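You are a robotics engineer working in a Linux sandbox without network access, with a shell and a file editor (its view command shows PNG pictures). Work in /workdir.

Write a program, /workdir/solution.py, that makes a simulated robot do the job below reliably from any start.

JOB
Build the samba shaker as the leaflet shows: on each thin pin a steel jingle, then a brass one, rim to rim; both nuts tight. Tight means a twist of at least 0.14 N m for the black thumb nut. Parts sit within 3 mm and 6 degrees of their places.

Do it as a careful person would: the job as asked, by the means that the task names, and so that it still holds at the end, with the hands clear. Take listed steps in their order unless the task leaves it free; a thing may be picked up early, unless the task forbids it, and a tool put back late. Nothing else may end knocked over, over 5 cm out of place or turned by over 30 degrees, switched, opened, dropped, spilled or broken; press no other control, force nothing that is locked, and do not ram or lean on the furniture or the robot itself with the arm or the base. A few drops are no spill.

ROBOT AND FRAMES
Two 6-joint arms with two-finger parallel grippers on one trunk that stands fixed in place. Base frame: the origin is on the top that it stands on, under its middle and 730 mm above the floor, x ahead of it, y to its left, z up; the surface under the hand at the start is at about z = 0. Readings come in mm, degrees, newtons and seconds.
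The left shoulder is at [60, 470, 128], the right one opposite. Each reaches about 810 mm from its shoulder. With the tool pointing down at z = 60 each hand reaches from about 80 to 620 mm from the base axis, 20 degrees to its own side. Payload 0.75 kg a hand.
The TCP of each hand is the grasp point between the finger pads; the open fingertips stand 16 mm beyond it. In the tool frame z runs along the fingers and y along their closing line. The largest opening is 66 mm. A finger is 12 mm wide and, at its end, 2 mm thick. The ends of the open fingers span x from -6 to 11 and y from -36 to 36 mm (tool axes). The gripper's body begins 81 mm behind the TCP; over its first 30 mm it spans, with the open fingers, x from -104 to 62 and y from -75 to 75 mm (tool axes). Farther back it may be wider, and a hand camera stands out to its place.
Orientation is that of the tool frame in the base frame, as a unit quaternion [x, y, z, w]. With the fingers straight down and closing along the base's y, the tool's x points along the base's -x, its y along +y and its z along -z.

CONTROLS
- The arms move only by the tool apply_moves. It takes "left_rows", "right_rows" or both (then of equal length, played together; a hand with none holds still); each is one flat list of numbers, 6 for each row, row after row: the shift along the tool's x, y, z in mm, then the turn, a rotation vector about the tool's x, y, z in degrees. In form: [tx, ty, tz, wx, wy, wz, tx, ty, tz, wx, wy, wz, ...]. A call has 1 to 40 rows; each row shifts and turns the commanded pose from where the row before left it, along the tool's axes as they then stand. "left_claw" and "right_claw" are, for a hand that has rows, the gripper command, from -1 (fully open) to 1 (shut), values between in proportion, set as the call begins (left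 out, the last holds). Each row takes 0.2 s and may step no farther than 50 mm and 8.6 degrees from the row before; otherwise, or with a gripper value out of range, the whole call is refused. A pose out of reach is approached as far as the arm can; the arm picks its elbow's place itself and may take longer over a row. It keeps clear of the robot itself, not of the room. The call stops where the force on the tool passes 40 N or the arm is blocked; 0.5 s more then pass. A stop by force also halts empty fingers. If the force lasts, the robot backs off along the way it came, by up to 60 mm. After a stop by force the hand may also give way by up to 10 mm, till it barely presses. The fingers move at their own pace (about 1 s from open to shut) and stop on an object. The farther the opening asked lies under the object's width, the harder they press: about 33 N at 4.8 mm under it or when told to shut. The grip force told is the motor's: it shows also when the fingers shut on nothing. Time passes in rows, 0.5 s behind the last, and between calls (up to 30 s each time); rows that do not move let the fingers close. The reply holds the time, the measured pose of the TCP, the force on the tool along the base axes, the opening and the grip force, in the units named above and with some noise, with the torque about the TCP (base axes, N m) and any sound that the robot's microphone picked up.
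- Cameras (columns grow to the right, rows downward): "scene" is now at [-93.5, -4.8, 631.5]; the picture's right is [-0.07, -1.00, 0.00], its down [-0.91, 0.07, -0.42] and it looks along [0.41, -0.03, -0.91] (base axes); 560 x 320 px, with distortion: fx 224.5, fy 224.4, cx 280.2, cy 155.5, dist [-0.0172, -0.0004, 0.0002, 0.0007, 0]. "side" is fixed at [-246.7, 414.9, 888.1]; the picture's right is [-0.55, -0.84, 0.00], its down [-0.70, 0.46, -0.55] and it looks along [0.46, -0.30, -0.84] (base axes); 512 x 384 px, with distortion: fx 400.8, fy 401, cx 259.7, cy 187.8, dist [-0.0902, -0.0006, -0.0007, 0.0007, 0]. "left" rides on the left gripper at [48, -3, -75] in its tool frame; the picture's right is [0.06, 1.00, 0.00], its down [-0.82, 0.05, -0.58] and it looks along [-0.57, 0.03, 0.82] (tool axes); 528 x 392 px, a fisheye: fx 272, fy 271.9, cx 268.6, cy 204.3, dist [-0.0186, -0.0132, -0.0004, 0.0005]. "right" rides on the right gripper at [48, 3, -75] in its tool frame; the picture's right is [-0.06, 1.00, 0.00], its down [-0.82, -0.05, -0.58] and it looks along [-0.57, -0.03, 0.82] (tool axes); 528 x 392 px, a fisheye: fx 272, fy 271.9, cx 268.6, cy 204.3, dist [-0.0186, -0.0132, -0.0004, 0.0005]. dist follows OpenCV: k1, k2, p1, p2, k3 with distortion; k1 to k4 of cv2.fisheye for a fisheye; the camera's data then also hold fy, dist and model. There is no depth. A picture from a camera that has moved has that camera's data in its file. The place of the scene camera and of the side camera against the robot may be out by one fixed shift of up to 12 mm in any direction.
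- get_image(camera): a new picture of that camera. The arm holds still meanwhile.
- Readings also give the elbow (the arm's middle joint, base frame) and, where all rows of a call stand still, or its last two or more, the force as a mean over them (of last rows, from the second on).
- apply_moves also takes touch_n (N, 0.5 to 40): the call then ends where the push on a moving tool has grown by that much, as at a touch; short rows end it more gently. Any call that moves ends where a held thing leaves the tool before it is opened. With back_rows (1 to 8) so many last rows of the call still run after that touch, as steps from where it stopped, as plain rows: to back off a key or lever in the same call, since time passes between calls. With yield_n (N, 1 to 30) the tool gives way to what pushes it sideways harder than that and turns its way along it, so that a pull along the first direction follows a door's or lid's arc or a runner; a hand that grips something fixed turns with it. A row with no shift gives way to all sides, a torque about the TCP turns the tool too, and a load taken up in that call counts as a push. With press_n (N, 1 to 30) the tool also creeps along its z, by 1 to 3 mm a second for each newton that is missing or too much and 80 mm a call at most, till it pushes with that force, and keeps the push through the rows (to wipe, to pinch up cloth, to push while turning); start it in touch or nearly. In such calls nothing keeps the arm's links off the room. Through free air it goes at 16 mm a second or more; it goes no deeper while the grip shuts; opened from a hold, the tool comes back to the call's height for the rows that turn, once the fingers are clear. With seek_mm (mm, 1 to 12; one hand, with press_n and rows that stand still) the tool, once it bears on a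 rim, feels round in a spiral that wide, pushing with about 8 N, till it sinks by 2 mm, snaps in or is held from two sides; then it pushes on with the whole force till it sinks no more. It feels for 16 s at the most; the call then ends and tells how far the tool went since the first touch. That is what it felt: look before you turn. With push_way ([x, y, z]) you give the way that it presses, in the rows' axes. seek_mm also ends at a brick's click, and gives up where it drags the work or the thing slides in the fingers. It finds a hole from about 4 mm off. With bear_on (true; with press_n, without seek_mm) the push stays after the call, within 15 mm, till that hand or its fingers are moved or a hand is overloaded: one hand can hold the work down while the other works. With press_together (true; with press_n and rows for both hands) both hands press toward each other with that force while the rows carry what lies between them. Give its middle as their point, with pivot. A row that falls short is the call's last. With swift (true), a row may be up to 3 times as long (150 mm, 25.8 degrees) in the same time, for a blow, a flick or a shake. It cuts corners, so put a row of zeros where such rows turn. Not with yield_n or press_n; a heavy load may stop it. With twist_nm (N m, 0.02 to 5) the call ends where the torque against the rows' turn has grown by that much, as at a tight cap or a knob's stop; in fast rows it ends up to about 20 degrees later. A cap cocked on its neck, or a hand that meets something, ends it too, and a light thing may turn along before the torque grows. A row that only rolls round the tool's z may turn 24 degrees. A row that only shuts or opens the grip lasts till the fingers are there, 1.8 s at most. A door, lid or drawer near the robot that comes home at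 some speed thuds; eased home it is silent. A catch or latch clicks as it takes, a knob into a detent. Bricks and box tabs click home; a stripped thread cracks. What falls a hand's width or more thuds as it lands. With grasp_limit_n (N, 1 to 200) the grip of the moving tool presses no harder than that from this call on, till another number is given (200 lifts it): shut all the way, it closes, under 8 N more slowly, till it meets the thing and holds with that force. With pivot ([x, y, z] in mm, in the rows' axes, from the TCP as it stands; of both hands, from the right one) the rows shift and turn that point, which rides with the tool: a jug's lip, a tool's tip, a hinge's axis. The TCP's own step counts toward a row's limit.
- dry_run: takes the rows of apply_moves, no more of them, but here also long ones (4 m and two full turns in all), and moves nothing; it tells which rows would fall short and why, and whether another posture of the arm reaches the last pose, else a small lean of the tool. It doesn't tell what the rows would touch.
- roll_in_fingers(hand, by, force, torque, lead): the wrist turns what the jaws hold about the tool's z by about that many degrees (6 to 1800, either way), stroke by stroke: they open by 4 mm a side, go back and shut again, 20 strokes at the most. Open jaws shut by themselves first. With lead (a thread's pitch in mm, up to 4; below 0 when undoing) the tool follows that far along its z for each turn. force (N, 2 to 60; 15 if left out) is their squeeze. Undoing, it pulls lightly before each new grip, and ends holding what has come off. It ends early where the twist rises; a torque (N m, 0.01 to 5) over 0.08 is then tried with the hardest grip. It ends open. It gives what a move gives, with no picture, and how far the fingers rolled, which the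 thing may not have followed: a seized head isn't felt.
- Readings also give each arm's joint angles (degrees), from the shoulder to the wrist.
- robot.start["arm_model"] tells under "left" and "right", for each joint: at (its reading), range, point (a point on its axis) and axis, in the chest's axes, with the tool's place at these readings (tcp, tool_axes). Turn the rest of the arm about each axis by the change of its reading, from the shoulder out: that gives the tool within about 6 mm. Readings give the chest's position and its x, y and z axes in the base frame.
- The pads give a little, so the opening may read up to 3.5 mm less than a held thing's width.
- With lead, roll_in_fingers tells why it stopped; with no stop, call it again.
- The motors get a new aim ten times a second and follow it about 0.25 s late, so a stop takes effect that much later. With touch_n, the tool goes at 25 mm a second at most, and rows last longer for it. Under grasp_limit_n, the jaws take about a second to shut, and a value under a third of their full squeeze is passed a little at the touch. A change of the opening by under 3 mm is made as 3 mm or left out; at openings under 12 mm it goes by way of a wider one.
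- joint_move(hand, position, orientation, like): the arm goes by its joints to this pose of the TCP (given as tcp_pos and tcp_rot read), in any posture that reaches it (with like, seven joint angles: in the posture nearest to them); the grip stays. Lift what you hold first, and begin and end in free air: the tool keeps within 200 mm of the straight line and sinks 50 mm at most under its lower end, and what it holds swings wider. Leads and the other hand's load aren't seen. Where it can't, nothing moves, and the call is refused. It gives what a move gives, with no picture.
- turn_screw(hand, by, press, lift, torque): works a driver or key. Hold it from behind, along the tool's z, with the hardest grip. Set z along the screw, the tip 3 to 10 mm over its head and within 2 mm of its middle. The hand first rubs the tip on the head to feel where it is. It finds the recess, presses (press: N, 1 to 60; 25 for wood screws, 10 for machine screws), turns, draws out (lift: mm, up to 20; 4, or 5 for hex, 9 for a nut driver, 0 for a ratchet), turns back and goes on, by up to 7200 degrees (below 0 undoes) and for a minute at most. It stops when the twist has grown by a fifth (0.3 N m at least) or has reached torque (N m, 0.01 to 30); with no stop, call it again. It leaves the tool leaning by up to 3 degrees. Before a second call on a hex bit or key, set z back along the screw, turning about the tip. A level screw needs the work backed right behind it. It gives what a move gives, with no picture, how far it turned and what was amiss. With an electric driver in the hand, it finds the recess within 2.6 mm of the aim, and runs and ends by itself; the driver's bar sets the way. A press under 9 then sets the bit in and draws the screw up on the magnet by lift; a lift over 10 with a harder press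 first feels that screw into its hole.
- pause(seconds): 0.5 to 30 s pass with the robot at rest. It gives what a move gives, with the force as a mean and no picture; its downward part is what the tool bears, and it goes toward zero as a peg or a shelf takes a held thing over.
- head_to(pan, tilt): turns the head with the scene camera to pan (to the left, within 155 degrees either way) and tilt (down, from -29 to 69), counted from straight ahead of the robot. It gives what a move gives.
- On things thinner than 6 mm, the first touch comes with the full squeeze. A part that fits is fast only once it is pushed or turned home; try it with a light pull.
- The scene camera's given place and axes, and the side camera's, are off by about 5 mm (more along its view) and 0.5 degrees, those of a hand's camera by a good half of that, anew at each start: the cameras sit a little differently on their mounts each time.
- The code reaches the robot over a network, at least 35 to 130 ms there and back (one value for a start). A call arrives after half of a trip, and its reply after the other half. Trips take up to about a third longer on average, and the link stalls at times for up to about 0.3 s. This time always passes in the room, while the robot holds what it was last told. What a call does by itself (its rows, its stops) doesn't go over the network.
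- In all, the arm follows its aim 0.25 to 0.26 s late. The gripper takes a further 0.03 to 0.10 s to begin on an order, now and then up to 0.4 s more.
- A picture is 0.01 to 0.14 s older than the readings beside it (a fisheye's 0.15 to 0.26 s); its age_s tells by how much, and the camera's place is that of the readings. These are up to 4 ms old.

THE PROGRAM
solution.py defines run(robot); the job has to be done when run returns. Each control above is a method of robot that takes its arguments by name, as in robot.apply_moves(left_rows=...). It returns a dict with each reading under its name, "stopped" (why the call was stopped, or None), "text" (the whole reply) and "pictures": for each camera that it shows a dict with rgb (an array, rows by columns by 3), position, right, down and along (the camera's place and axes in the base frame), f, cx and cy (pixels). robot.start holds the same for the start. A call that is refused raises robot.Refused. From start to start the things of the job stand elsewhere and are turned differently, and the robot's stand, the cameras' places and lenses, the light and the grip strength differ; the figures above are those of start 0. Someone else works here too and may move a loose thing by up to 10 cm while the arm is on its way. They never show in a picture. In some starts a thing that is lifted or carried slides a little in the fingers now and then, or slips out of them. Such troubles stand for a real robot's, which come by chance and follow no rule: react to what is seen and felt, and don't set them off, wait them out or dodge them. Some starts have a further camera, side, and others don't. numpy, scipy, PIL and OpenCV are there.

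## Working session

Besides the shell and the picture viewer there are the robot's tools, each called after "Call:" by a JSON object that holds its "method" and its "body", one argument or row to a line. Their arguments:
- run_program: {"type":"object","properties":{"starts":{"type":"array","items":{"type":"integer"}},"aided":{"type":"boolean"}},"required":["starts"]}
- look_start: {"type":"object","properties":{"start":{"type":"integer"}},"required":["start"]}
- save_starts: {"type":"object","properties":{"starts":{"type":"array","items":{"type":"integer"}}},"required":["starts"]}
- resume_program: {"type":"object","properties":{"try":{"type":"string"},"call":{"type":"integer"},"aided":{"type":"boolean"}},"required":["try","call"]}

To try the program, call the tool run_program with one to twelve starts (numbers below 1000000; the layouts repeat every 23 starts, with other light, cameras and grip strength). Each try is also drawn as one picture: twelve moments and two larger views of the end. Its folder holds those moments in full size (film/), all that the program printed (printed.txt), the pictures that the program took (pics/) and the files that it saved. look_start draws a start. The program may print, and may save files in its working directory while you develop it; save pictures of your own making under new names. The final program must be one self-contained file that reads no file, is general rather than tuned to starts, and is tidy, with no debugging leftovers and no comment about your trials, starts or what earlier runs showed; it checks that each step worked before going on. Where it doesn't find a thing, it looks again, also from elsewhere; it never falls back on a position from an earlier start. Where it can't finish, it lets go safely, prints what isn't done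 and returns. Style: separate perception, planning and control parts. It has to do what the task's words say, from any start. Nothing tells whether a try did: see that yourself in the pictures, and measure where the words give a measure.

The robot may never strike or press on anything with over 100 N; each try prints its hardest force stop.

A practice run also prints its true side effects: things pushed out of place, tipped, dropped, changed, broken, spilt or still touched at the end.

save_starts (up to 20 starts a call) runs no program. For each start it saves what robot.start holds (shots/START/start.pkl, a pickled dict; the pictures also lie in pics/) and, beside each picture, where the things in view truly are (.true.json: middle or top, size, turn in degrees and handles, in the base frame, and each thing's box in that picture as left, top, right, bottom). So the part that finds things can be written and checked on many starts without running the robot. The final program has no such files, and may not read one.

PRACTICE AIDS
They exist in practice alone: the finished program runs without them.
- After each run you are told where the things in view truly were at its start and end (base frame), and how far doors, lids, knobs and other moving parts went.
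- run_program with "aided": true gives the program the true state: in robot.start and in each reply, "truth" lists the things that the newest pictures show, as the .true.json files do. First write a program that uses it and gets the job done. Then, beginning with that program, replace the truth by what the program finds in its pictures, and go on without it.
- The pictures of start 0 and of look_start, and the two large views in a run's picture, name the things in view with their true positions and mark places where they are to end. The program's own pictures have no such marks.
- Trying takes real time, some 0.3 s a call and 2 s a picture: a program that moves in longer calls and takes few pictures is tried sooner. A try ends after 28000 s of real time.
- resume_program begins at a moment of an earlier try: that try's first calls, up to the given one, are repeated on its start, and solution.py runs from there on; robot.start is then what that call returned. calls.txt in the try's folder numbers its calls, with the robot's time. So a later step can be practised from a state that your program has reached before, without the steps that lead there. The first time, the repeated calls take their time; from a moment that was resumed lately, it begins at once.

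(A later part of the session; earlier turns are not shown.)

```bash
cd /workdir && cat src/g_bench.py src/h_job.py
```

```text
# ======================================================================================
# CONTROL: the single actions of the two arms at the table
# ======================================================================================


class Bench:
    """Looking round, and taking things up and putting them down."""

    def __init__(self, robot):
        self.robot, self.world = robot, World()
        self.arms = [Arm(robot, side, self.world.estimate) for side in ("left", "right")]
        self.active = list(self.arms)

    def room(self, without=None):
        return Room([t for t in self.world.things if t is not without])

    def park(self, arm):
        if arm in self.active:
            heading = np.sign(arm.chain.shoulder[1]) * 0.6
            point = place(flat_pose(*arm.chain.shoulder[:2], heading), (225, 0, 260))
            arm.travel(self.room(), tool_pose(point, heading))
            self.active.remove(arm)

    def use(self, arm):
        """Clears the table for one arm."""
        for other in self.arms:
            if other is not arm:
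                self.park(other)
        self.active = [arm]

    def fixed_view(self, camera):
        return self.world.fixed_view(camera, self.robot.get_image(camera=camera)["pictures"][camera])

    def overview(self):
        """Parks both arms and checks where everything is."""
        for arm in self.arms:
            self.park(arm)
        view = self.fixed_view("scene")
        self.world.survey(view)
        return view

    def other_views(self):
        """Views of the table from ever new places."""
        if "side" in self.robot.start["pictures"]:
            yield self.fixed_view("side")
        for arm in self.arms:
            side = np.sign(arm.chain.shoulder[1])
            for bearing, span, roll in ((0.2, 300, 0), (-0.6, 400, 0), (-1.1, 400, 0), (-1.5, 330, 0), (0.9, 280, 0)):
                self.use(arm)
                point = place(flat_pose(*arm.chain.shoulder[:2], side * bearing), (span, 0, 240))
                arm.travel(self.room(), tool_pose(point, side * bearing + roll, 0.15))
                yield self.look(arm)

    def find(self, found):
        """Looks for missing things, also from elsewhere, until `found` says that it is enough."""
        if not found():
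            self.overview()
        if not found():
            for view in self.other_views():
                self.world.find_missing(view)
                if found():
                    break
        return found()

    def calibrate(self):
        """Learns from views of the large things where the hands and the cameras truly are."""
        self.robot.head_to(pan=0, tilt=62)
        for arm in self.arms:
            arm.line(shifted(arm.tool, np.array([-40, 0, max(0, 270 - arm.tool[2, 3])])), opening=66)
        scene, views = self.overview(), []
        if not self.find(lambda: self.world.frame.known):
            raise Unfinished("the frame is nowhere to be seen")
        for arm in self.arms:
            self.use(arm)
            near = min((place(self.world.frame.pose, (x, 0, 0)) for x in (-150, 150)),
                       key=lambda p: np.linalg.norm(p - arm.chain.shoulder))
            heading = outward(arm.chain, near)
            span = np.linalg.norm((near - arm.chain.shoulder)[:2])
            for more, height, roll, tilt in ((-20, 200, 0, 0), (20, 150, 1.3, 0), (60, 130, -1.3, 0), (90, 120, 0, 0.2)):
                point = place(flat_pose(*arm.chain.shoulder[:2], heading), (np.clip(span + more, 220, 520), 0, height))
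                arm.travel(self.room(), tool_pose(point, heading + roll, tilt))
                views.append((arm, self.look(arm)))
        self.world.estimate.doubt_all()
        self.world.refresh(scene)
        for index, (arm, view) in enumerate(views):
            arm.chain.arrive(view.joints)
            if index % 4 == 0:
                arm.eye.measure_fingers(view, arm.opening)
            self.world.refresh(view)

    def look(self, arm):
        """A hand camera's view, with the load and the large things in it measured."""
        view = arm.look()
        if arm.load is not None:
            kind = arm.load.kind
            if not arm.grips(GRIPS[kind].width):
                raise Mishap(f"the {kind.name} has slipped out")
            hold = arm.eye.measure_load(view, kind.shape, arm.hold, arm.opening)
            if hold is not None:
                arm.hold = hold
            elif not arm.askew:
                arm.askew = True
                raise Mishap(f"the {kind.name} sits askew in the fingers")
            view.riders.append((kind.shape, lambda: arm.chain.true_tool(view.joints) @ arm.hold))
        view.found = self.world.refresh(view)
        return view

    def sight(self, arm, part):
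        """Measures a part from where the hand is; returns how far that has changed its place."""
        view, before = self.look(arm), part.pose
        if not self.world.measure(view, part):
            self.world.estimate.loosen(part, (8, 8, 0.03 * bool(part.kind.period)))
            if not self.world.measure(view, part):
                raise Mishap(f"the {part.kind.name} is not where it was")
        return np.linalg.norm(part.pose[:3, 3] - before[:3, 3])

    def pick(self, transfer, part):
        arm, grip = transfer.arm, GRIPS[part.kind]

        def grasp():
            heading = transfer.take_heading
            if part.kind.period:
                heading += wrapped(yaw_of(part.pose) - heading, np.pi)
            return grasp_pose(part.kind, part.pose, heading, transfer.tilt)

        self.use(arm)
        arm.travel(self.room(), carry_pose(grasp()), opening=grip.opening)
        self.sight(arm, part)
        for _ in range(3):
            arm.line(shifted(grasp(), UP * (grip.depth(part.kind) + 8)))
            if self.sight(arm, part) < 2.5:
                break
        arm.line(shifted(grasp(), UP), 6)
        arm.settle(grasp(), grip.tool_point, 0.8, 1.1, 0.02 if part.kind.period else 0.1)
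        arm.hold = inverse(arm.tool) @ part.pose
        arm.hold[1, 3] = 0
        arm.set_opening(0)
        if not arm.grips(grip.width):
            raise Mishap(f"the fingers have missed the {part.kind.name}")
        arm.load, part.held, part.known = part, True, False
        arm.rise()
        self.look(arm)

    def release(self, arm):
        part = arm.load
        arm.set_opening(GRIPS[part.kind].width + 8)
        arm.load, arm.askew, part.held = None, False, False
        return part

    def put_down(self, transfer):
        """Lowers a held part onto a spot on the table until it bears, and lets go."""
        arm = transfer.arm
        self.use(arm)
        arm.travel(self.room(), carry_pose(held_pose(transfer, transfer.spot), arm.load.kind, arm.hold))
        self.look(arm)
        goal = held_pose(transfer, transfer.spot)
        arm.poise(goal, 26 if arm.askew else 8)
        arm.dip(goal, arm.hold[:3, 3], 1)
        where = arm.load_pose
        self.release(arm).put(*where[:2, 3], yaw_of(where), sigma=4)
        arm.rise()

    def recover(self):
        """After a mishap: lets go of all but a well held part, rises and looks at everything anew."""
        for arm in self.active:
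            if arm.load is not None and not arm.grips(GRIPS[arm.load.kind].width):
                arm.load.held, arm.load, arm.askew = False, None, False
            if arm.load is None:
                arm.set_opening(min(66, max(arm.opening + 8, 32)))
            arm.rise()
        if self.world.frame.known:
            self.world.estimate.loosen(self.world.frame, (3, 3, 0.02))
        self.overview()


class Mounter:
    """Slips a held part over its pin, by light pecks."""

    AIMS = [(0, 0)] * 3 + [(1.2 * np.cos(a), 1.2 * np.sin(a)) for a in np.radians([0, 180, 60, 240, 120, 300])]
    PECKS_PER_APPROACH, YAW_TOLERANCE, ENTRY = 3, 0.1, 8.5

    def __init__(self, bench, transfer, seat):
        self.bench, self.transfer, self.seat = bench, transfer, seat
        self.arm, self.world, self.frame = transfer.arm, bench.world, bench.world.frame
        self.touch = seat.pin_top - seat.kind.mouth

    def above(self, height, along=0.0, aside=0.0):
        return held_pose(self.transfer, self.frame.pose @ flat_pose(self.seat.along + along, aside, z=height))

    @property
    def mouth(self):
        return place(self.arm.hold, UP * self.seat.kind.mouth)

    @property
    def gap(self):
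        """How far the part is over its seat."""
        return self.arm.load_pose[2, 3] - self.seat.level

    def check_frame(self):
        if not self.world.shows_frame(self.bench.look(self.arm)):
            raise Mishap("the frame is not where it was")

    def lookout(self):
        """A pose near the seat from which the whole frame shows."""
        return plan_lookout(self.arm.chain, self.bench.room(), self.above(CLEAR_HEIGHT), self.frame.pose)

    def look_closely(self):
        self.check_frame()

    def lower(self, aim):
        """Lowers the part through the top of its pin and, if it gets in, on to just over its seat."""
        arm, goal = self.arm, self.above(self.touch, *aim)
        arm.settle(goal, self.mouth, yaw=self.YAW_TOLERANCE)
        if arm.dip(goal, self.mouth, self.ENTRY, self.YAW_TOLERANCE) > self.ENTRY and self.gap > 4:
            arm.line(self.above(self.seat.level + 2.5), 6, free=False)

    def peck(self, aim):
        """Tries once to bring the part down to its seat and tells whether it is there."""
        self.arm.poise(self.above(self.touch), 7)
        self.arm.regain_step()
        self.look_closely()
        self.lower(aim)
        self.world.estimate.loosen(self.frame, (0.6, 0.6, 0.004))
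        if self.gap < self.seat.near_enough + 2:
            self.bench.look(self.arm)
        return abs(self.gap) < self.seat.near_enough

    def mount(self):
        """Returns the part, let go at its seat."""
        arm, bench = self.arm, self.bench
        bench.use(arm)
        for index, aim in enumerate(self.AIMS):
            if index % self.PECKS_PER_APPROACH == 0:
                arm.travel(bench.room(), self.lookout())
                self.check_frame()
                arm.travel(bench.room(), self.above(CLEAR_HEIGHT))
            if self.peck(aim):
                part = bench.release(arm)
                part.put(self.seat.along, 0, level=self.seat.level, parent=self.frame, sigma=0.6)
                return part
        arm.askew = True
        raise Mishap(f"the {self.seat} doesn't go on")

    def sits_well(self, part):
        """Looks, from several sides if need be, whether the part sits at its seat."""
        self.arm.rise()
        over = self.arm.tool
        for roll in (0, 0.8, -0.8):
            if roll:
                self.arm.travel(self.bench.room(), shifted(over @ flat_pose(0, 0, roll), UP * 10))
            if self.world.sits_well(self.bench.look(self.arm), part):
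                return True
        return False


class RailMounter(Mounter):
    """The rail hides the frame from above and has seven holes to meet, so it is felt into place."""

    PECKS_PER_APPROACH, YAW_TOLERANCE = 1, 0.003

    def lookout(self):
        side = np.sign(place(inverse(self.frame.pose), self.arm.chain.shoulder)[1])
        return self.above(CLEAR_HEIGHT, aside=50 * side)

    def look_closely(self):
        self.bench.look(self.arm)

    def lower(self, aim):
        super().lower(aim)
        before = np.inf
        while 5 < self.gap < before - 3:
            before = self.gap
            self.arm.seek(3)
            self.world.estimate.loosen(self.frame, (4, 4, 0.02))
        if self.gap < 5 and self.arm.in_step:
            self.arm.dip(self.above(self.seat.level), self.mouth, 5)


class NutDriver:
    """Screws a nut down with one hand while the other holds the frame by its far handle."""

    FIRM, TIGHT = 0.25, 0.18
    LAST_TURN, MOST_TURNS = np.radians(27), 11

    def __init__(self, bench, seat):
        self.bench, self.seat, self.nut = bench, seat, seat.part
        self.world, self.frame = bench.world, bench.world.frame
        self.arm, self.holder = sorted(bench.arms, key=lambda a: np.linalg.norm(self.nut.pose[:3, 3] - a.chain.shoulder))

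    def hold_frame(self):
        arm, grip, bench = self.holder, GRIPS[FRAME], self.bench

        def grasp():
            handle = self.frame.pose @ flat_pose(-np.sign(self.seat.along) * HANDLE_MIDDLE, 0)
            return grasp_pose(FRAME, handle, best_grasp(arm.chain, bench.room(), FRAME, handle, 0, grip.opening)[1], 0)

        bench.use(arm)
        arm.travel(bench.room(), carry_pose(grasp()), opening=grip.opening)
        if not self.world.shows_frame(bench.look(arm)):
            raise Mishap("the frame is not where it was")
        arm.line(shifted(grasp(), UP * 30))
        bench.look(arm)
        arm.line(shifted(grasp(), UP * 3), 10)
        arm.settle(grasp(), grip.tool_point, 0.8, 2.5)
        arm.set_opening(0)
        if not arm.grips(grip.width):
            raise Mishap("the fingers have missed the handle")
        self.world.estimate.loosen(self.frame, (1, 1, 0.006))

    def grasp(self, heading):
        return grasp_pose(NUT, self.nut.pose, heading, 0)

    def reach_nut(self, heading):
        arm, bench = self.arm, self.bench
        bench.active.append(arm)
        arm.travel(bench.room(), plan_lookout(arm.chain, bench.room(), carry_pose(self.grasp(heading)), self.frame.pose),
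                   opening=GRIPS[NUT].opening)
        view = bench.look(arm)
        if not (self.world.shows_frame(view) and self.world.inspect(view, self.nut) is not None):
            raise Mishap("the nut is not seen on its stud")
        arm.line(self.grasp(heading_of(arm.tool)), 8)

    def snug(self, friction):
        """Turns on by small steps until the nut is firm; returns the twist reached, in N m."""
        twists = [0.0]
        for _ in range(9):
            self.arm.roll(self.LAST_TURN / 9, 0.03)
            twists.append(self.arm.twist - friction)
            if np.mean(twists[-2:]) > self.FIRM:
                break
        return max(np.convolve(twists, (0.5, 0.5)))

    def screw_down(self, first, last):
        """Turns the nut stroke by stroke between two headings and tells whether it got tight."""
        arm, frictions, turned = self.arm, [], 0.0
        natural = (first + last) / 2
        while turned < 2 * np.pi * self.MOST_TURNS:
            arm.roll(natural + wrapped(heading_of(arm.tool) - natural) - first)
            frictions.append(abs(arm.twist))
            self.world.estimate.loosen(self.frame, (1, 1, 0.004))
            self.bench.look(arm)
            arm.settle(self.grasp(first), GRIPS[NUT].tool_point, 1.2, 1.5, 0.1, 3)
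            arm.set_opening(0)
            if not arm.grips(GRIPS[NUT].width):
                raise Mishap("the fingers have missed the nut")
            start, stroke = arm.joints, max(first - last - self.LAST_TURN, 0.5)
            stopped = arm.roll(stroke, 0.17, PITCH * stroke / (2 * np.pi), twist_nm=0.1)
            stroke = (arm.joints - start) @ arm.chain.roll
            turned += max(stroke, 1)
            tight = stopped and self.snug(np.mean(frictions)) > self.TIGHT
            self.nut.level = max(RAIL_TOP, self.nut.level - PITCH * stroke / (2 * np.pi))
            arm.set_opening(GRIPS[NUT].width + 11)
            if tight:
                return True
        return False

    def tighten(self):
        """Tells whether the nut ends tight and down on the rail."""
        self.hold_frame()
        first, last = plan_sweep(self.arm.chain, self.bench.room(self.nut), self.nut.pose)
        self.reach_nut((first + last) / 2)
        tight = self.screw_down(first, last)
        self.nut.level = RAIL_TOP
        self.arm.rise()
        self.holder.set_opening(GRIPS[FRAME].opening)
        self.holder.rise()
        self.world.estimate.loosen(self.frame, (1, 1, 0.006))
        self.arm.travel(self.bench.room(), plan_lookout(
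            self.arm.chain, self.bench.room(), carry_pose(self.grasp((first + last) / 2)), self.frame.pose))
        return self.world.sits_well(self.bench.look(self.arm), self.nut) and tight


# ======================================================================================
# THE JOB
# ======================================================================================


class Seat:
    """A part's place on the frame."""

    def __init__(self, kind, along, level):
        self.kind, self.along, self.level = kind, along, level
        self.pin_top = STUD_TOP if along in STUDS or kind is RAIL else PIN_TOP
        self.near_enough = {NUT: 2.3, RAIL: 4.5}.get(kind, 6.5)
        self.part, self.done = None, False

    def __str__(self):
        return f"{self.kind.name} at {self.along:+.0f} mm along the frame"


class Job:
    """The leaflet's steps in their order, each tried again after a mishap."""

    ATTEMPTS = 8

    def __init__(self, robot):
        self.bench = Bench(robot)
        self.world = self.bench.world
        self.seats = ([Seat(STEEL, x, BAR_TOP) for x in THIN_PINS] + [Seat(BRASS, x, BAR_TOP + 7) for x in THIN_PINS]
                      + [Seat(SPACER, x, BAR_TOP) for x in (0.0,) + STUDS] + [Seat(RAIL, 0.0, 42.0)]
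                      + [Seat(NUT, x, THREAD_START) for x in STUDS])
        self.transfer = None

    def spare(self, kind):
        return [t for t in self.world.things if t.kind is kind and t.parent is not self.world.frame]

    def target(self, seat):
        return self.world.frame.pose @ flat_pose(seat.along, 0, z=seat.level)

    def plan(self, seat):
        """The cheapest way to bring a part to a seat, or else a step nearer to it."""
        target = self.target(seat)
        for planner in (plan_transfer, plan_relay):
            plans = [(planner(self.bench.arms, self.bench.room(t), t.kind, t.pose, target), t) for t in self.spare(seat.kind)]
            transfer, part = min(plans, key=lambda entry: entry[0].cost)
            if transfer.cost < np.inf:
                return transfer, part
        raise Unfinished(f"no {seat.kind.name} can be brought to its place")

    def advance(self, seat):
        """Does the next thing that a seat needs."""
        bench, world = self.bench, self.world
        if not bench.find(lambda: world.frame.known):
            raise Unfinished("the frame is nowhere to be seen")
        if seat.part is not None:
            seat.done = NutDriver(bench, seat).tighten()
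            return
        if self.transfer is None or self.transfer.arm.load is None:
            if not bench.find(lambda: self.spare(seat.kind)):
                raise Unfinished(f"no {seat.kind.name} is to be seen")
            self.transfer, part = self.plan(seat)
            bench.pick(self.transfer, part)
        elif self.transfer.arm.askew:
            self.transfer = plan_set_down(self.transfer, bench.room(), self.target(seat))
        if self.transfer.spot is not None:
            bench.put_down(self.transfer)
            return
        mounter = (RailMounter if seat.kind is RAIL else Mounter)(bench, self.transfer, seat)
        part = mounter.mount()
        if not mounter.sits_well(part):
            part.known, part.parent = False, None
            raise Unfinished(f"the {seat} is not seen at its seat")
        seat.part, seat.done = part, seat.kind is not NUT

    def fill(self, seat):
        troubled = False
        for _ in range(self.ATTEMPTS):
            try:
                if troubled:
                    self.bench.recover()
                troubled = False
                self.advance(seat)
            except Mishap as mishap:
                print(f"Trying again: {mishap}")
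                troubled = True
            if seat.done:
                return
        raise Unfinished(f"the {seat} could not be fitted")

    def assemble(self):
        for seat in self.seats:
            if not seat.done:
                self.fill(seat)
        self.bench.overview()

    def build(self):
        self.bench.calibrate()
        self.assemble()


def run(robot):
    Job(robot).build()
```

```bash
cd /workdir && cat dev/hooks.py dev/build.sh dev/ed.py; ls runs dev; cat dev/tr.py dev/tz.py dev/m.py dev/P.py
```

```text
# ---- development hooks
import pickle, time, sys, traceback, os
np.set_printoptions(precision=1, suppress=True, linewidth=220)
class Rec:
    def __init__(s, robot): s.r=robot; s.start=robot.start; s.Refused=robot.Refused; s.n=0; s.t=0; s.log=[]
    def __getattr__(s, name):
        if name.startswith('__') or name=='r': raise AttributeError(name)
        def f(**kw):
            s.n+=1
            r=getattr(s.r,name)(**kw); s.t=r.get('t',s.t)
            if r.get('stopped') and 'torque grew' not in r['stopped']: say('   STOPPED',name,r['stopped'][:200])
            if 'sound' in r['text'].lower() or 'heard' in r['text'].lower(): say('   SOUND',[l for l in r['text'].split('\n') if 'sound' in l.lower() or 'heard' in l.lower()])
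            if name in('roll_in_fingers',) or 'seek_mm' in kw: say('   TEXT',[l for l in r['text'].split('\n') if not l.startswith(('left_','right_','chest','head pan','t:'))])
            s.log.append((s.n,name,kw,{k:v for k,v in r.items() if k not in('pictures',)})); return r
        return f
REC=None
LOG=open('log.txt','w')
def say(*a):
    print('[%d]'%(REC.n if REC else 0),*a,file=LOG,flush=True)
    if str(a[0]).startswith(('END','   STOP','   SOUND','!')): print('[%d]'%(REC.n if REC else 0),*a)
def wrap(cls,name,after=None,before=None):
    f0=getattr(cls,name)
    def f(self,*a,**k):
        c=before(self,*a,**k) if before else None
        r=f0(self,*a,**k)
        if after: after(self,r,c,*a,**k)
        return r
    setattr(cls,name,f)
def overlay(view,world,scale=2,extra=()):
    p=view.aim(); im=cv2.resize(np.ascontiguousarray(p.rgb[...,::-1]).astype(np.uint8),None,fx=scale,fy=scale,interpolation=cv2.INTER_CUBIC)
    items=[(s,t.pose) for t in world.things if t.kind is not LEAFLET for s in t.kind.shapes+t.kind.extras]+[(s,w()) for s,w in view.riders[2:]]+list(extra)
    for s,w in items:
        pts,_=s.edges(w,p.camera,0.02,True)
        for x,y in (p.pixels(pts)+.5)*scale-.5:
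            if abs(x)<4000 and abs(y)<4000: cv2.circle(im,(int(x*16),int(y*16)),10,(255,0,255),-1,cv2.LINE_AA,4)
    return im
VIEWS=[]; NOTE=[]
def m_before(self,view,thing,*a): self.last_fit=None; return thing.pose.copy()
def m_after(self,r,p0,view,thing,*a):
    f=self.last_fit
    if r is not None and f is not None and view.joints is not None: NOTE.append('%s%s %.2f %s'%(thing.kind.name[:3],'' if r else '!!!',f.support,(f.pose[:3,3]-p0[:3,3]) if thing.kind is not BOARD else ''))
    if not thing.kind.period and thing.parent is not self.frame and view.joints is not None: say('   measure',NOTE[-1] if r is not None and NOTE else 'unseen'); NOTE.clear()
wrap(World,'measure',m_after,m_before)
def l_after(self,view,c,arm):
    h=''
    if arm.load is not None: f,g=arm.eye.last_hold; h='hold %.2f/%.2f %s tilt %s'%(f.support,g.support,arm.hold[:3,3],np.degrees(np.arcsin(arm.hold[:2,2])))
    say('   look',arm.side,'z %.0f'%arm.tool[2,3],h,' | '.join(NOTE)); NOTE.clear()
    cv2.imwrite('v%04d.jpg'%REC.n,overlay(view,self.world,1.5),[1,88])
    VIEWS.append(dict(n=REC.n,side=arm.side,camera=view.camera(),mount=arm.eye.mount(),opening=arm.opening,load=arm.load and arm.load.kind.name,hold=arm.hold,things=[(t.kind.name,t.pose) for t in self.world.things]))
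wrap(HandEye,'measure_load',lambda self,r,c,*a:r is None and say('   askew %.2f %.2f'%tuple(f.support for f in self.last_hold)))
wrap(Bench,'look',l_after,lambda *a:NOTE.clear())
def s_after(self,r,n0,goal,point=(0,0,0),*a,**k): say('   settle',r,REC.n-n0,place(self.tool,point)-place(goal,point),'rot',np.degrees(turn_vector(self.tool[:3,:3]@goal[:3,:3].T)))
wrap(Arm,'settle',s_after,lambda *a,**k:REC.n)
def li_after(self,r,c,goal,*a,**k):
    if k.get('free') is False: say('   push',self.tool[:3,3]-goal[:3,3],'F',self.force)
wrap(Arm,'line',li_after)
wrap(Arm,'dip',lambda self,r,c,goal,point,*a,**k:say('   dip',place(self.tool,point)-place(goal,point),'rot',np.degrees(turn_vector(self.tool[:3,:3]@goal[:3,:3].T)),'F',self.force))
wrap(Mounter,'peck',lambda self,r,c,aim:say('   PECK',self.seat.kind.name,r,'gap %.1f'%self.gap))
wrap(Arm,'set_opening',lambda self,r,c,o,**k:say('   opening',o,'->',self.opening))
wrap(Job,'plan',lambda self,r,c,seat,*a:say('PLAN t=%.0f'%REC.t,seat,'cost %.1f'%r[0].cost,r[0].arm and r[0].arm.side,'tilt %.0f'%np.degrees(r[0].tilt),'from',r[1].pose[:3,3],'head %.0f %.0f'%tuple(np.degrees([r[0].take_heading,r[0].give_heading])),'to',self.target(seat)[:3,3],'' if r[0].spot is None else 'via %s'%r[0].spot[:3,3]))
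wrap(Arm,'roll',lambda self,r,c,a,*b,**k:say('   roll %.0f'%np.degrees(a),r,'at %.0f'%np.degrees(self.joints[5]),'M',self.twist,'F',self.force))
wrap(NutDriver,'snug',lambda self,r,c,f:say('! snug %.2f friction %.2f level %.1f'%(r,f,self.nut.level)))
def o_after(self,view,c):
    cv2.imwrite('v%04d.jpg'%REC.n,overlay(view,self.world,2),[1,88]); say('   overview missing',[t.kind.name for t in self.world.everything if not t.known and not t.held])
wrap(Bench,'overview',o_after)
def print(*a,**k):
    import builtins
    if 'file' not in k and not str(a[0]).startswith('['): say('!',*a)
    else: builtins.print(*a,**k)
wrap(World,'inspect',lambda self,r,c,view,part:say('   inspect %.2f'%self.last_fit.support,None if r is None else r*[1,1,1,57.3,57.3,57.3]))
import types
_m=types.ModuleType('sol'); sys.modules['sol']=_m
for _k,_v in list(globals().items()):
    if isinstance(_v,type) and _v.__module__==Job.__module__ or isinstance(_v,type) and _v.__module__=='sol': setattr(_m,_k,_v)
for _v in list(vars(_m).values()):
    if isinstance(_v,type): _v.__module__='sol'
KINDS={k:v for k,v in globals().items() if isinstance(v,Kind)}
class Pk(pickle.Pickler):
    def persistent_id(s,o):
        if isinstance(o,Kind): return [k for k,v in KINDS.items() if v is o][0]
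        if isinstance(o,Rec): return 'robot'
        if isinstance(o,(Fit,View)): return 'none'
class Un(pickle.Unpickler):
    def persistent_load(s,k): return REC if k=='robot' else None if k=='none' else KINDS[k]
def checkpoint(job):
    with open('ck%d.pkl'%REC.n,'wb') as f: Pk(f).dump((job,REC.n))
wrap(Job,'fill',None,lambda self,seat:checkpoint(self))
def run(robot):
    global REC
    REC=Rec(robot); t0=time.time()
    try:
        if robot.start['t']>0.5:
            job,REC.n=Un(open(open('/workdir/dev/resume.txt').read().strip(),'rb')).load()
            experiment(job) if 'experiment' in globals() else job.assemble()
        else:
            job=Job(REC); job.build()
        checkpoint(job)
    except Exception: traceback.print_exc(file=sys.stdout,limit=-3)
    say('END robot t %.0f real %.0f cpu %.0f'%(REC.t,time.time()-t0,time.process_time()))
    pickle.dump(dict(views=VIEWS,log=REC.log,start=robot.start),open('log.pkl','wb'))
#!/bin/bash
cd /workdir; cat src/[a-z]_*.py > solution.py; for f in "$@"; do cat dev/$f.py >> solution.py; done; python3 -m py_compile solution.py && wc -l solution.py
def sub(f,a,b,n=1):
    f=f if '/' in f else [g for g in __import__('glob').glob('/workdir/src/'+f+'_*.py')][0]
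    s=open(f).read(); assert s.count(a)>=1,(f,a); assert n==0 or s.count(a)==1,(f,a,s.count(a)); open(f,'w').write(s.replace(a,b))
def between(f,a,b,new):
    f=f if '/' in f else [g for g in __import__('glob').glob('/workdir/src/'+f+'_*.py')][0]
    s=open(f).read(); i=s.index(a); j=s.index(b,i) if b else len(s); open(f,'w').write(s[:i]+new+s[j:])
dev:
P.py
a1.py
a2.py
a3.py
ba.pkl
ba.py
ba2.py
ba3.py
build.sh
collect.py
draw.py
ed.py
fing.py
fing2.py
hand.py
hj.py
hooks.py
ins.py
jdata.py
jn.py
jplot.py
jt.py
kfit.py
kin.py
lead.py
load.py
m.py
mont.py
pk.py
plot.py
q1.py
q2.py
q3.py
raw.py
rect.py
replay.py
resume.txt
summ.py
t1.py
t2.py
t3.py
t4.py
t5.py
tc.py
tr.py
tz.py
v0.py
x1.py
x2.py
xlib.py

runs:
003_start0
004_start0
005_start1
005_start10
006_start10
007_start0
007_start1
007_start10
007_start11
007_start2
007_start3
007_start4
007_start5
007_start6
007_start7
007_start8
007_start9
008_start0
009_start0
010_start0
011_start0
012_start0
013_start0
014_start0
015_start0
016_start0
017_start0
018_start1
018_start2
018_start3
019_start3
020_start3
021_start3
022_start1
022_start3
022_start4
022_start5
022_start6
022_start7
"""tr.py run a b word: truth of things over calls"""
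import sys,pickle
L=pickle.load(open(sys.argv[1]+'/log.pkl','rb'))
for n,name,kw,r in L['log']:
    if name=='get_image' and int(sys.argv[2])<=n<=int(sys.argv[3]):
        t=r['truth']; t=t['things'] if isinstance(t,dict) else t
        print(n,kw['camera'],' | '.join('%s %s y%d t%d'%(x['name'].split()[-2][:3]+x['name'].split()[-1][:3],[int(v) for v in x['centre']],x['yaw'],x['tilt']) for x in t if any(w in x['name'] for w in sys.argv[4:])))
"""tz.py word runs: believed against true height of the held part at each look"""
import sys,pickle,numpy as np
H={'thumb nut':9.5,'spacer':15,'steel jingle':3.5,'brass jingle':3.5,'rail':5}
for run in sys.argv[2:]:
    L=pickle.load(open(run+'/log.pkl','rb')); T={n:r for n,nm,kw,r in L['log']}; out=[]
    for v in L['views']:
        if v['load'] and sys.argv[1] in v['load']:
            p=v['camera']@np.linalg.inv(v['mount'])@v['hold']; c=p[:3,3]+p[:3,2]*H[v['load']]
            t=T[v['n']]['truth']; t=t['things'] if isinstance(t,dict) else t
            x=[x for x in t if sys.argv[1] in x['name']]
            if x:
                x=min(x,key=lambda x:np.linalg.norm(x['centre']-c)); out.append('%d:%d%+.1f'%(v['n'],x['centre'][2],c[2]-x['centre'][2]))
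    print(run[5:],' '.join(out))
#!/usr/bin/env python3
"""montage: m.py out scale cols files..."""
import sys, cv2, numpy as np, os
out,scale,cols=sys.argv[1],float(sys.argv[2]),int(sys.argv[3])
ims=[]
for f in sys.argv[4:]:
    crop=None; rot=False
    if f.endswith('@'): rot=True; f=f[:-1]
    if ':' in f: f,c=f.split(':'); crop=[int(v) for v in c.split(',')]
    im=cv2.imread(f)
    if crop: im=im[crop[1]:crop[3],crop[0]:crop[2]]
    if rot: im=im[::-1,::-1]
    im=cv2.resize(im,None,fx=scale,fy=scale,interpolation=cv2.INTER_CUBIC)
    cv2.putText(im,os.path.basename(f)[:-4],(4,14),0,0.5,(255,0,255),1)
    ims.append(im)
h=max(i.shape[0] for i in ims); w=max(i.shape[1] for i in ims)
rows=(len(ims)+cols-1)//cols
M=np.zeros((rows*h,cols*w,3),np.uint8)
for k,i in enumerate(ims): M[k//cols*h:k//cols*h+i.shape[0],k%cols*w:k%cols*w+i.shape[1]]=i
cv2.imwrite('view/'+out+'.png',M)
import sys,pickle,glob,json
for f in sorted(glob.glob('/workdir/src/[a-z]_*.py')): exec(compile(open(f).read(),f,'exec'))
np.set_printoptions(precision=2,suppress=True,linewidth=200)
```

```bash
cd /workdir && python3 dev/tz.py nut runs/022_start{1,3,5,6,7} runs/02[01]_start3; grep -n -A28 "PLAN.*nut" runs/022_start3/log.txt | cut -c1-200 | head -60; cat runs/022_start3/printed.txt | tail -20
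```

```text
022_start1 479:96-1.4 482:94-1.2 486:80-0.8 494:67-1.9 595:95-0.8 598:92-0.5 602:79-0.8 608:67-1.3
022_start3 440:95-1.1 443:94-1.3 447:81-1.3 453:69-5.0 456:84-4.8 465:72-4.5
022_start5 509:94-1.0 512:94-1.2 516:80-0.8 533:67-1.8 638:95-0.3 641:93-1.9 645:80-2.0 657:67-2.6 660:82-2.4 669:67-2.7 672:79-2.8 678:73-3.1 682:100-3.0 686:86-2.3 699:67-2.9 702:80-2.4 710:72-2.5 713:82-2.5 722:67-2.9 726:93-3.1 730:84-3.0 742:73-3.4 745:81-2.6 751:72-2.4 754:85-3.3 764:73-3.6 770:98-2.7 789:96-1.0 792:94-1.3 796:79-2.2 804:67-2.2
022_start6 494:96-1.7 497:94-1.6 501:81-1.8 511:67-1.9 614:94-1.6 617:94-1.1 621:79-0.9 628:67-1.4
022_start7 527:95-1.3 530:94-1.1 534:81-1.3 545:72-1.7 548:82-1.8 558:67-1.8 669:96-1.3 672:94-2.0 676:80-1.8 686:67-1.5
020_start3 
021_start3 
225:[427] PLAN t=534 thumb nut at -135 mm along the frame cost 1.6 right tilt 0 from [ 181.3 -296.2    0. ] head 55 59 to [ 263.3 -130.3   57.4] 
226-[431]    look right z 103  peg 0.96  | fra 0.90 [ 0.1 -0.1 -0. ] | rai 0.76 [ 0.7 -1.   0. ] | spa 0.92 [-0.1  0.4  0.1]
227-[431]    measure thu 1.00 [5.3 2.  0.2]
228-[434]    look right z 43  peg 0.85  | fra 0.81 [-0.3  0.1  0.1] | rai 0.67 [ 0.1 -0.6 -0.1] | spa 0.95 [0.2 0.2 0.5]
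229-[434]    measure thu 0.83 [-0.   0.1 -0.5]
230-[436]    settle True 1 [-0.3 -0.2 -0.2] rot [0.1 0.1 0.1]
231-[437]    opening 0 -> 20.8
232-[440]    look right z 109 hold 0.92/0.90 [ 0.  -0.1 24.9] tilt [0.1 0.1] peg 0.94  | fra 0.90 [ 0.2 -0.1  0.1] | rai 0.95 [ 0.4 -0.7  0.2] | spa 0.92 [0.4 0.2 0.2]
233-[443]    look right z 108 hold 0.64/0.72 [ 0.1 -0.  25.1] tilt [0.1 0.1] peg 0.91  | fra 0.96 [ 0.1  0.5 -0.5] | rai 0.75 [-0.7  0.9  0.4]
234-[447]    look right z 95 hold 0.59/0.77 [ 0.1 -0.  25.1] tilt [0.1 0.1] peg 0.91  | peg 0.97  | fra!!! 0.51 [ 0.   0.3 -0.2] | rai 0.95 [-0.2  0.7  0.6]
235-[448]    settle True 1 [0.7 0.4 7.1] rot [ 0.5 -0.3 -0. ]
236-[451]    dip [ 0.2  0.4 -1.9] rot [-0.4  0.2  0.1] F [-2.3 -2.9  5.8]
237-[453]    look right z 84 hold 0.54/0.79 [-2.1  0.2 29. ] tilt [-3.1 -0.1] peg 0.96  | peg 0.98  | fra 0.53 [ 0.6  0.5 -0.3] | rai 0.99 [-0.1 -0.2  0.5]
238-[453]    PECK thumb nut False gap -2.8
239-[456]    look right z 99 hold 0.74/0.74 [-2.  -0.1 29.1] tilt [-3.1 -0.2] peg 0.91  | peg 0.98  | fra 0.67 [ 0.5  0.4 -0.3] | rai 0.90 [-0.2 -0.4  0.4]
240-[458]    settle True 2 [0.8 0.8 6.7] rot [ 0.9 -0.6  0.2]
241-[463]    dip [-0.5  0.4 -5. ] rot [-0.7  0.2  0.5] F [-3.2 -5.3  6.6]
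242-[465]    look right z 87 hold 0.67/0.74 [-2.   0.  29.1] tilt [-3.1 -0.1] peg 0.91  | peg 0.98  | fra 0.67 [ 0.3  0.5 -0.2] | rai 0.99 [-0.2 -0.5  0.5]
243-[465]    PECK thumb nut True gap 0.6
244-[466]    opening 30 -> 29.8
245-[469]    look right z 105  peg 0.93  | peg 0.99  | fra!!! 0.47 [ 0.2 -0.3 -0.1] | rai 0.74 [-0.3 -0.   0.2]
246-[469]    inspect 0.04 None
247-[472]    look right z 114  peg 1.00  | fra 0.90 [ 0.1 -0.3 -0.2] | rai 0.60 [-0.4 -0.4  0.1]
248-[472]    inspect 0.02 None
249-[475]    look right z 111  peg 0.99  | fra 0.55 [-0.8  0.1  0. ] | rai 0.80 [-0.3 -0.4  0.1]
250-[475]    inspect 0.02 None
251-[475] END robot t 592 real 559 cpu 44
Traceback (most recent call last):
  File "solution.py", line 1829, in f
    r=f0(self,*a,**k)
  File "solution.py", line 1782, in fill
    self.advance(seat)
    ~~~~~~~~~~~~^^^^^^
  File "solution.py", line 1772, in advance
    raise Unfinished(f"the {seat} is not seen at its seat")
sol.Unfinished: the thumb nut at -135 mm along the frame is not seen at its seat
[475] END robot t 592 real 559 cpu 44
```

```bash
cd /workdir && for s in 1 5 6 7; do echo == $s; grep -A40 "PLAN.*nut" runs/022_start$s/log.txt | grep -E "PLAN|hold|PECK|dip|inspect|opening" | cut -c1-150 | head -30; done
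```

```text
== 1
[467] PLAN t=610 thumb nut at -135 mm along the frame cost 1.7 right tilt 0 from [ 297. -353.    0.] head 26 51 to [ 309.1 -167.3   57.4] 
[476]    opening 0 -> 20.5
[479]    look right z 110 hold 0.95/1.00 [ 1.8 -0.1 24.7] tilt [ 0.8 -0. ] peg 1.00 
[482]    look right z 108 hold 0.72/0.82 [ 1.7 -0.1 25.1] tilt [ 0.8 -0.1] peg 0.94  | fra 0.96 [ 0.2 -0.7 -0.2] | rai 0.79 [-0.6  0.5 -0. ]
[486]    look right z 95 hold 0.70/0.85 [ 1.5 -0.2 25.3] tilt [ 0.8 -0.1] peg 1.00  | peg 0.93  | fra 0.95 [ 0.5 -0.3 -0.1] | rai 0.87 [-0.2  0.2  0.6
[492]    dip [ 0.  -0.1 -7.1] rot [-0.5  0.3 -0.1] F [-1.5 -2.3  7.9]
[494]    look right z 81 hold 0.62/0.80 [ 1.2 -0.2 25.7] tilt [ 0.8 -0.1] peg 0.97  | peg 0.94  | fra 0.96 [ 0.5  0.1 -0.1] | rai 0.93 [-0.3  0.2  0.6
[494]    PECK thumb nut True gap -1.8
[495]    opening 30 -> 30.4
[498]    inspect 0.84 [ 1.2 -1.  -1.4 -4.3 -5.5 -0. ]
[507]    opening 0 -> 27.6
[510]    inspect 0.81 [-0.2 -1.3 -1.3 -5.7  1.9  0.1]
[517]    opening 0 -> 20.5
[519]    opening 33 -> 33.5
[523]    opening 0 -> 20.1
[525]    opening 33 -> 33.2
[529]    opening 0 -> 20.1
[531]    opening 33 -> 33.2
[583] PLAN t=824 thumb nut at +135 mm along the frame cost 4.7 right tilt 19 from [ 357.9 -555.8    0. ] head -16 67 to [304.4 101.5  57.4] 
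[592]    opening 0 -> 20.8
[595]    look right z 109 hold 0.74/0.74 [ 4.7 -0.1 24. ] tilt [-18.8  -0. ] peg 0.93 
[598]    look right z 106 hold 0.68/0.69 [ 4.7 -0.2 23.9] tilt [-18.5  -0.1] peg 0.93  | fra 0.99 [0.9 0.3 0. ] | rai 0.72 [-0.7 -0.1 -0.1]
[602]    look right z 93 hold 0.68/0.59 [ 4.5 -0.1 24.2] tilt [-18.4  -0.1] peg 0.75  | fra 1.00 [1.8 0.9 0.1] | rai 0.83 [-0.7 -0.7  0.5]
[606]    dip [ 0.8 -0.1 -6.8] rot [ 0.  -0.3 -0.2] F [-2.  -7.4  6.9]
[608]    look right z 81 hold 0.62/0.63 [ 4.1 -0.1 24.6] tilt [-18.5  -0.2] peg 0.81  | fra 1.00 [1.3 1.1 0.1] | rai!!! 0.85 [ 0.  -0.5 -1.3]
[608]    PECK thumb nut True gap -1.2
[609]    opening 30 -> 29.8
[612]    inspect 0.64 [-0.2  0.2 -0.9  1.4 -0.1  0. ]
[621]    opening 0 -> 27.6
[624]    inspect 0.84 [-0.1 -1.2 -1.3 -3.4  0.5  0. ]
== 5
[497] PLAN t=654 thumb nut at -135 mm along the frame cost 1.3 right tilt 0 from [ 134.  -330.6    0. ] head 62 39 to [ 312.3 -264.2   57.4] 
[506]    opening 0 -> 20.1
[509]    look right z 108 hold 0.97/0.97 [ 0.  -0.1 24.4] tilt [0.4 0.2] peg 0.93  | fra 1.00 [-0.3  0.4 -0. ] | rai 0.74 [-0.  -0.1  0.1]
[512]    look right z 108 hold 0.82/0.92 [-0.  -0.2 24.6] tilt [0.4 0.2] peg 0.94  | fra 0.98 [ 0.1  0.  -0.2] | rai 0.73 [-0.6  0.2  0.3]
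[516]    look right z 94 hold 0.86/0.87 [-0.  -0.1 24.6] tilt [0.4 0.2] peg 0.99  | fra 0.98 [ 0.4  0.  -0.3] | rai 0.74 [-0.4  0.3  0.6]
[531]    dip [ 0.7  0.3 -7.1] rot [-0.7  0.3  0.7] F [-2.7 -3.2  7.2]
[533]    look right z 81 hold 0.81/0.84 [-0.4 -0.2 24.8] tilt [0.3 0.1] peg 0.97  | fra 0.98 [ 0.7 -0.1 -0.3] | rai 0.69 [0.2 0.1 0.7]
[533]    PECK thumb nut True gap -1.7
[534]    opening 30 -> 30.4
[537]    inspect 0.72 [ 0.1 -0.1 -0.6 -2.1 -1.8 -0. ]
[547]    opening 0 -> 27.4
[550]    inspect 0.81 [ 0.4 -0.4 -1.2 -1.8  0.5  0.1]
[558]    opening 0 -> 20.5
[560]    opening 33 -> 33.4
[565]    opening 0 -> 20.5
[567]    opening 33 -> 33.4
[574]    opening 0 -> 20.5
[576]    opening 33 -> 33.4
[626] PLAN t=878 thumb nut at +135 mm along the frame cost 1.9 right tilt 0 from [ 110.5 -278.6    0. ] head 75 62 to [310.7   4.7  57.4] 
[635]    opening 0 -> 20.5
[638]    look right z 110 hold 1.00/1.00 [ 0.1 -0.2 25.1] tilt [-0.1  0.1] peg 1.00  | fra 0.93 [0.6 0.1 0.2] | spa 0.92 [ 1.1 -0.2  0.4]
[641]    look right z 107 hold 0.90/0.74 [-0.  -0.1 25.3] tilt [-0.2  0.1] peg 1.00  | fra 0.97 [ 0.4  0.2 -0.4] | rai 0.71 [-0.  -0.7  0. ]
[645]    look right z 94 hold 0.62/0.62 [-0.1 -0.1 25.4] tilt [-0.2  0.1] peg 0.91  | rai 0.89 [-0.2 -0.4  0.8]
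[655]    dip [-0.2  0.6 -7.9] rot [-0.1  0.6 -0. ] F [-2.3 -4.3  8.5]
[657]    look right z 80 hold 0.51/0.54 [-0.1 -0.1 25.4] tilt [-0.2  0.1] peg 0.90  | fra 0.97 [-0.7  0.9 -0.2] | rai 0.86 [ 0.2 -0.8  0.6]
[657]    PECK thumb nut False gap -2.5
[660]    look right z 96 hold 0.62/0.60 [-0.1 -0.1 25.4] tilt [-0.2  0.1] peg 0.91  | fra 0.97 [-0.6  0.   0. ] | rai 0.89 [-0.3  0.2  0.3]
[667]    dip [-0.9  0.3 -8.2] rot [-0.3  0.6 -0.1] F [-1.6 -1.   8. ]
[669]    look right z 80 hold 0.53/0.53 [-0.1 -0.1 25.4] tilt [-0.2  0.1] peg 0.90  | fra 0.95 [-0.9  0.8 -0.1] | rai 0.84 [-0.1 -1.   0.4]
[669]    PECK thumb nut False gap -2.6
== 6
[483] PLAN t=595 thumb nut at -135 mm along the frame cost 1.5 right tilt 0 from [ 147.5 -184.4    0. ] head 73 42 to [ 260.1 -292.2   57.4] 
[491]    opening 0 -> 20.4
[494]    look right z 110 hold 0.97/1.00 [-0.4 -0.1 25.3] tilt [-0.3 -0. ] peg 0.68  | fra 0.96 [0.1 0.1 0.1] | rai 0.77 [ 0.   0.3 -0.1]
[497]    look right z 108 hold 0.81/0.87 [-0.5 -0.1 25.5] tilt [-0.3 -0. ] peg 0.85  | fra 0.95 [ 0.2 -0.  -0.3] | rai 0.70 [-0.5  0.4  0.3]
[501]    look right z 95 hold 0.89/0.90 [-0.7 -0.  25.6] tilt [-0.3 -0. ] peg 1.00  | fra 0.94 [ 0.2  0.1 -0.4] | rai 0.80 [-0.3  0.4  0.4]
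[509]    dip [-0.4 -0.5 -7.5] rot [-0.7  0.9  0.3] F [-4.5 -4.3 10.3]
[511]    look right z 81 hold 0.74/0.79 [-0.9 -0.1 25.8] tilt [-0.4 -0.1] peg 1.00  | fra 0.93 [ 0.2 -0.3 -0.3] | rai 0.95 [ 1.  -0.1 -1.1]
[511]    PECK thumb nut True gap -1.8
[512]    opening 30 -> 30.2
[515]    inspect 0.79 [ 0.7 -0.3 -1.1 -3.2 -3.7  0. ]
[526]    opening 0 -> 27.6
[529]    inspect 0.82 [-0.3 -1.2 -1.5 -3.8  2.7  0. ]
[535]    opening 0 -> 20.4
[537]    opening 33 -> 33.4
[542]    opening 0 -> 20.4
[544]    opening 33 -> 33.4
[549]    opening 0 -> 20.4
[551]    opening 33 -> 33.6
[602] PLAN t=809 thumb nut at +135 mm along the frame cost 3.2 right tilt 0 from [ 205.2 -178.9    0. ] head 3 66 to [260.2 -22.4  57.4] 
[611]    opening 0 -> 20.4
[614]    look right z 107 hold 0.76/0.79 [ 0.  -0.1 24.6] tilt [0.1 0.1] fra 0.93 [-0.1 -0.3  0.1] | rai 0.93 [ 0.2 -0.1 -0.2]
[617]    look right z 108 hold 0.82/0.76 [-0.2 -0.1 24.8] tilt [-0.1  0.1] peg 0.99  | fra 0.97 [ 1.   0.1 -0.3] | rai 0.76 [ 0.1 -0.4 -0. ]
[621]    look right z 93 hold 0.50/0.58 [-0.2 -0.1 24.8] tilt [-0.1  0.1] peg 0.95  | rai 0.87 [ 0.  -0.4  0.6]
[626]    dip [ 0.1 -0.2 -6.9] rot [-0.5  0.2 -0.2] F [-2.3 -7.   6.4]
[628]    look right z 81 hold 0.43/0.49 [-0.2 -0.1 24.8] tilt [-0.1  0.1] peg 0.90  | rai!!! 0.85 [0.  1.5 0.6]
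[628]    PECK thumb nut True gap -1.3
[629]    opening 30 -> 30.2
[632]    inspect 0.55 [ 0.4  0.2 -0.9 -0.7 -2.3 -0. ]
[642]    opening 55.5 -> 55.4
[651]    opening 56.5 -> 56.4
== 7
[515] PLAN t=680 thumb nut at -135 mm along the frame cost 1.3 right tilt 0 from [ 201.4 -440.1    0. ] head 12 53 to [ 256.7 -206.3   57.4] 
[524]    opening 0 -> 20.6
[527]    look right z 109 hold 1.00/0.97 [ 0.9  0.  25. ] tilt [-0.1  0. ] peg 0.84 
[530]    look right z 109 hold 0.78/0.81 [ 0.8 -0.  25.4] tilt [-0.1 -0. ] peg 1.00  | fra 0.98 [-0.1 -0.5 -0.4] | rai 0.78 [-0.3  0.   0.2]
[534]    look right z 96 hold 0.75/0.83 [ 0.7 -0.  25.6] tilt [-0.1 -0. ] peg 0.93  | fra 0.98 [ 0.4  0.1 -0.4] | rai 0.91 [0.1 0.2 0.6] | spa!!! 0.00
[543]    dip [ 0.9  0.3 -1.8] rot [-0.1 -0.3  0.4] F [-2.  -3.   6.1]
[545]    look right z 87 hold 0.64/0.81 [ 0.5 -0.  25.9] tilt [-0. -0.] peg 0.95  | fra 0.98 [ 0.5 -0.1 -0.4] | rai 0.94 [-0.1  0.2  0.6] | spa!!! 0.0
[545]    PECK thumb nut False gap 3.4
[548]    look right z 97 hold 0.73/0.78 [ 0.4 -0.1 26.1] tilt [-0.  -0.1] peg 0.91  | fra 0.95 [-0.   0.1 -0.4] | rai 0.88 [-0.1  0.1  0.4] | spa!!! 0
[556]    dip [ 0.6  1.1 -7.3] rot [-0.6  0.6  0.3] F [-2.7 -3.8  8.6]
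[558]    look right z 82 hold 0.72/0.78 [ 0.4 -0.  26.4] tilt [-0.  -0.1] peg 0.97  | fra 0.98 [ 0.7  0.9 -0.5] | rai 0.88 [ 0.5 -0.  -0.8] | spa!!! 0
[558]    PECK thumb nut True gap -1.7
[559]    opening 30 -> 30.5
[562]    inspect 0.80 [ 1.1 -0.5 -1.  -3.5 -5.1  0. ]
[574]    opening 0 -> 27.4
[577]    inspect 0.80 [ 0.3 -0.7 -1.1 -3.2  0.7  0. ]
[584]    opening 0 -> 20.3
[586]    opening 33 -> 33.3
[590]    opening 0 -> 20.3
[592]    opening 33 -> 33.3
[657] PLAN t=928 thumb nut at +135 mm along the frame cost 2.5 right tilt 7 from [  53.8 -208.1    0. ] head 91 71 to [247.7  65.3  57.4] 
[666]    opening 0 -> 20.9
[669]    look right z 109 hold 0.97/1.00 [ 1.2 -0.1 24.1] tilt [-6.9  0.1] fra 0.96 [-0.   0.7  0.6] | rai 0.70 [-0.2 -0.8 -0.2] | spa!!! 0.00 [0. 0. 
[672]    look right z 107 hold 0.87/0.86 [ 1.2 -0.1 24.2] tilt [-6.9  0.1] fra 0.95 [ 0.3  1.  -0. ] | rai 0.70 [-0.8 -0.1 -0.2]
[676]    look right z 93 hold 0.53/0.49 [ 1.2 -0.1 24.2] tilt [-6.9  0.1] peg 0.70  | fra 1.00 [ 0.8  0.9 -0.1] | rai!!! 0.81 [-0.7 -0.2  0.7]
[684]    dip [ 0.5  0.6 -7.2] rot [-0.1 -0.1  0.1] F [-2.6 -8.1  7.1]
[686]    look right z 80 hold 0.49/0.46 [ 1.2 -0.1 24.2] tilt [-6.9  0.1] peg 0.67  | fra 1.00 [ 0.5  1.5 -0.1] | rai!!! 0.80 [-1.1  0.9  0.8]
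[686]    PECK thumb nut True gap -1.4
[687]    opening 30 -> 29.8
[690]    inspect 0.55 [-0.4 -0.  -0.3  0.2 -2.1 -0. ]
```

```bash
cd /workdir && ls runs/022_start3/pics | sed -n '1,5p'; ls runs/022_start3/pics | wc -l; python3 dev/m.py m1 1.5 3 runs/022_start3/v0{440,443,447,453,465}.jpg:250,150,560,450 runs/022_start5/v0657.jpg:250,150,560,450 2>&1 | tail -1; for n in 440 443 447 453 465; do echo runs/022_start3/v0$n.jpg:250,150,560,450; done | xargs python3 dev/m.py m1 1.5 3
```

```text
000_left.json
000_left.png
000_right.json
000_right.png
000_scene.json
216
```

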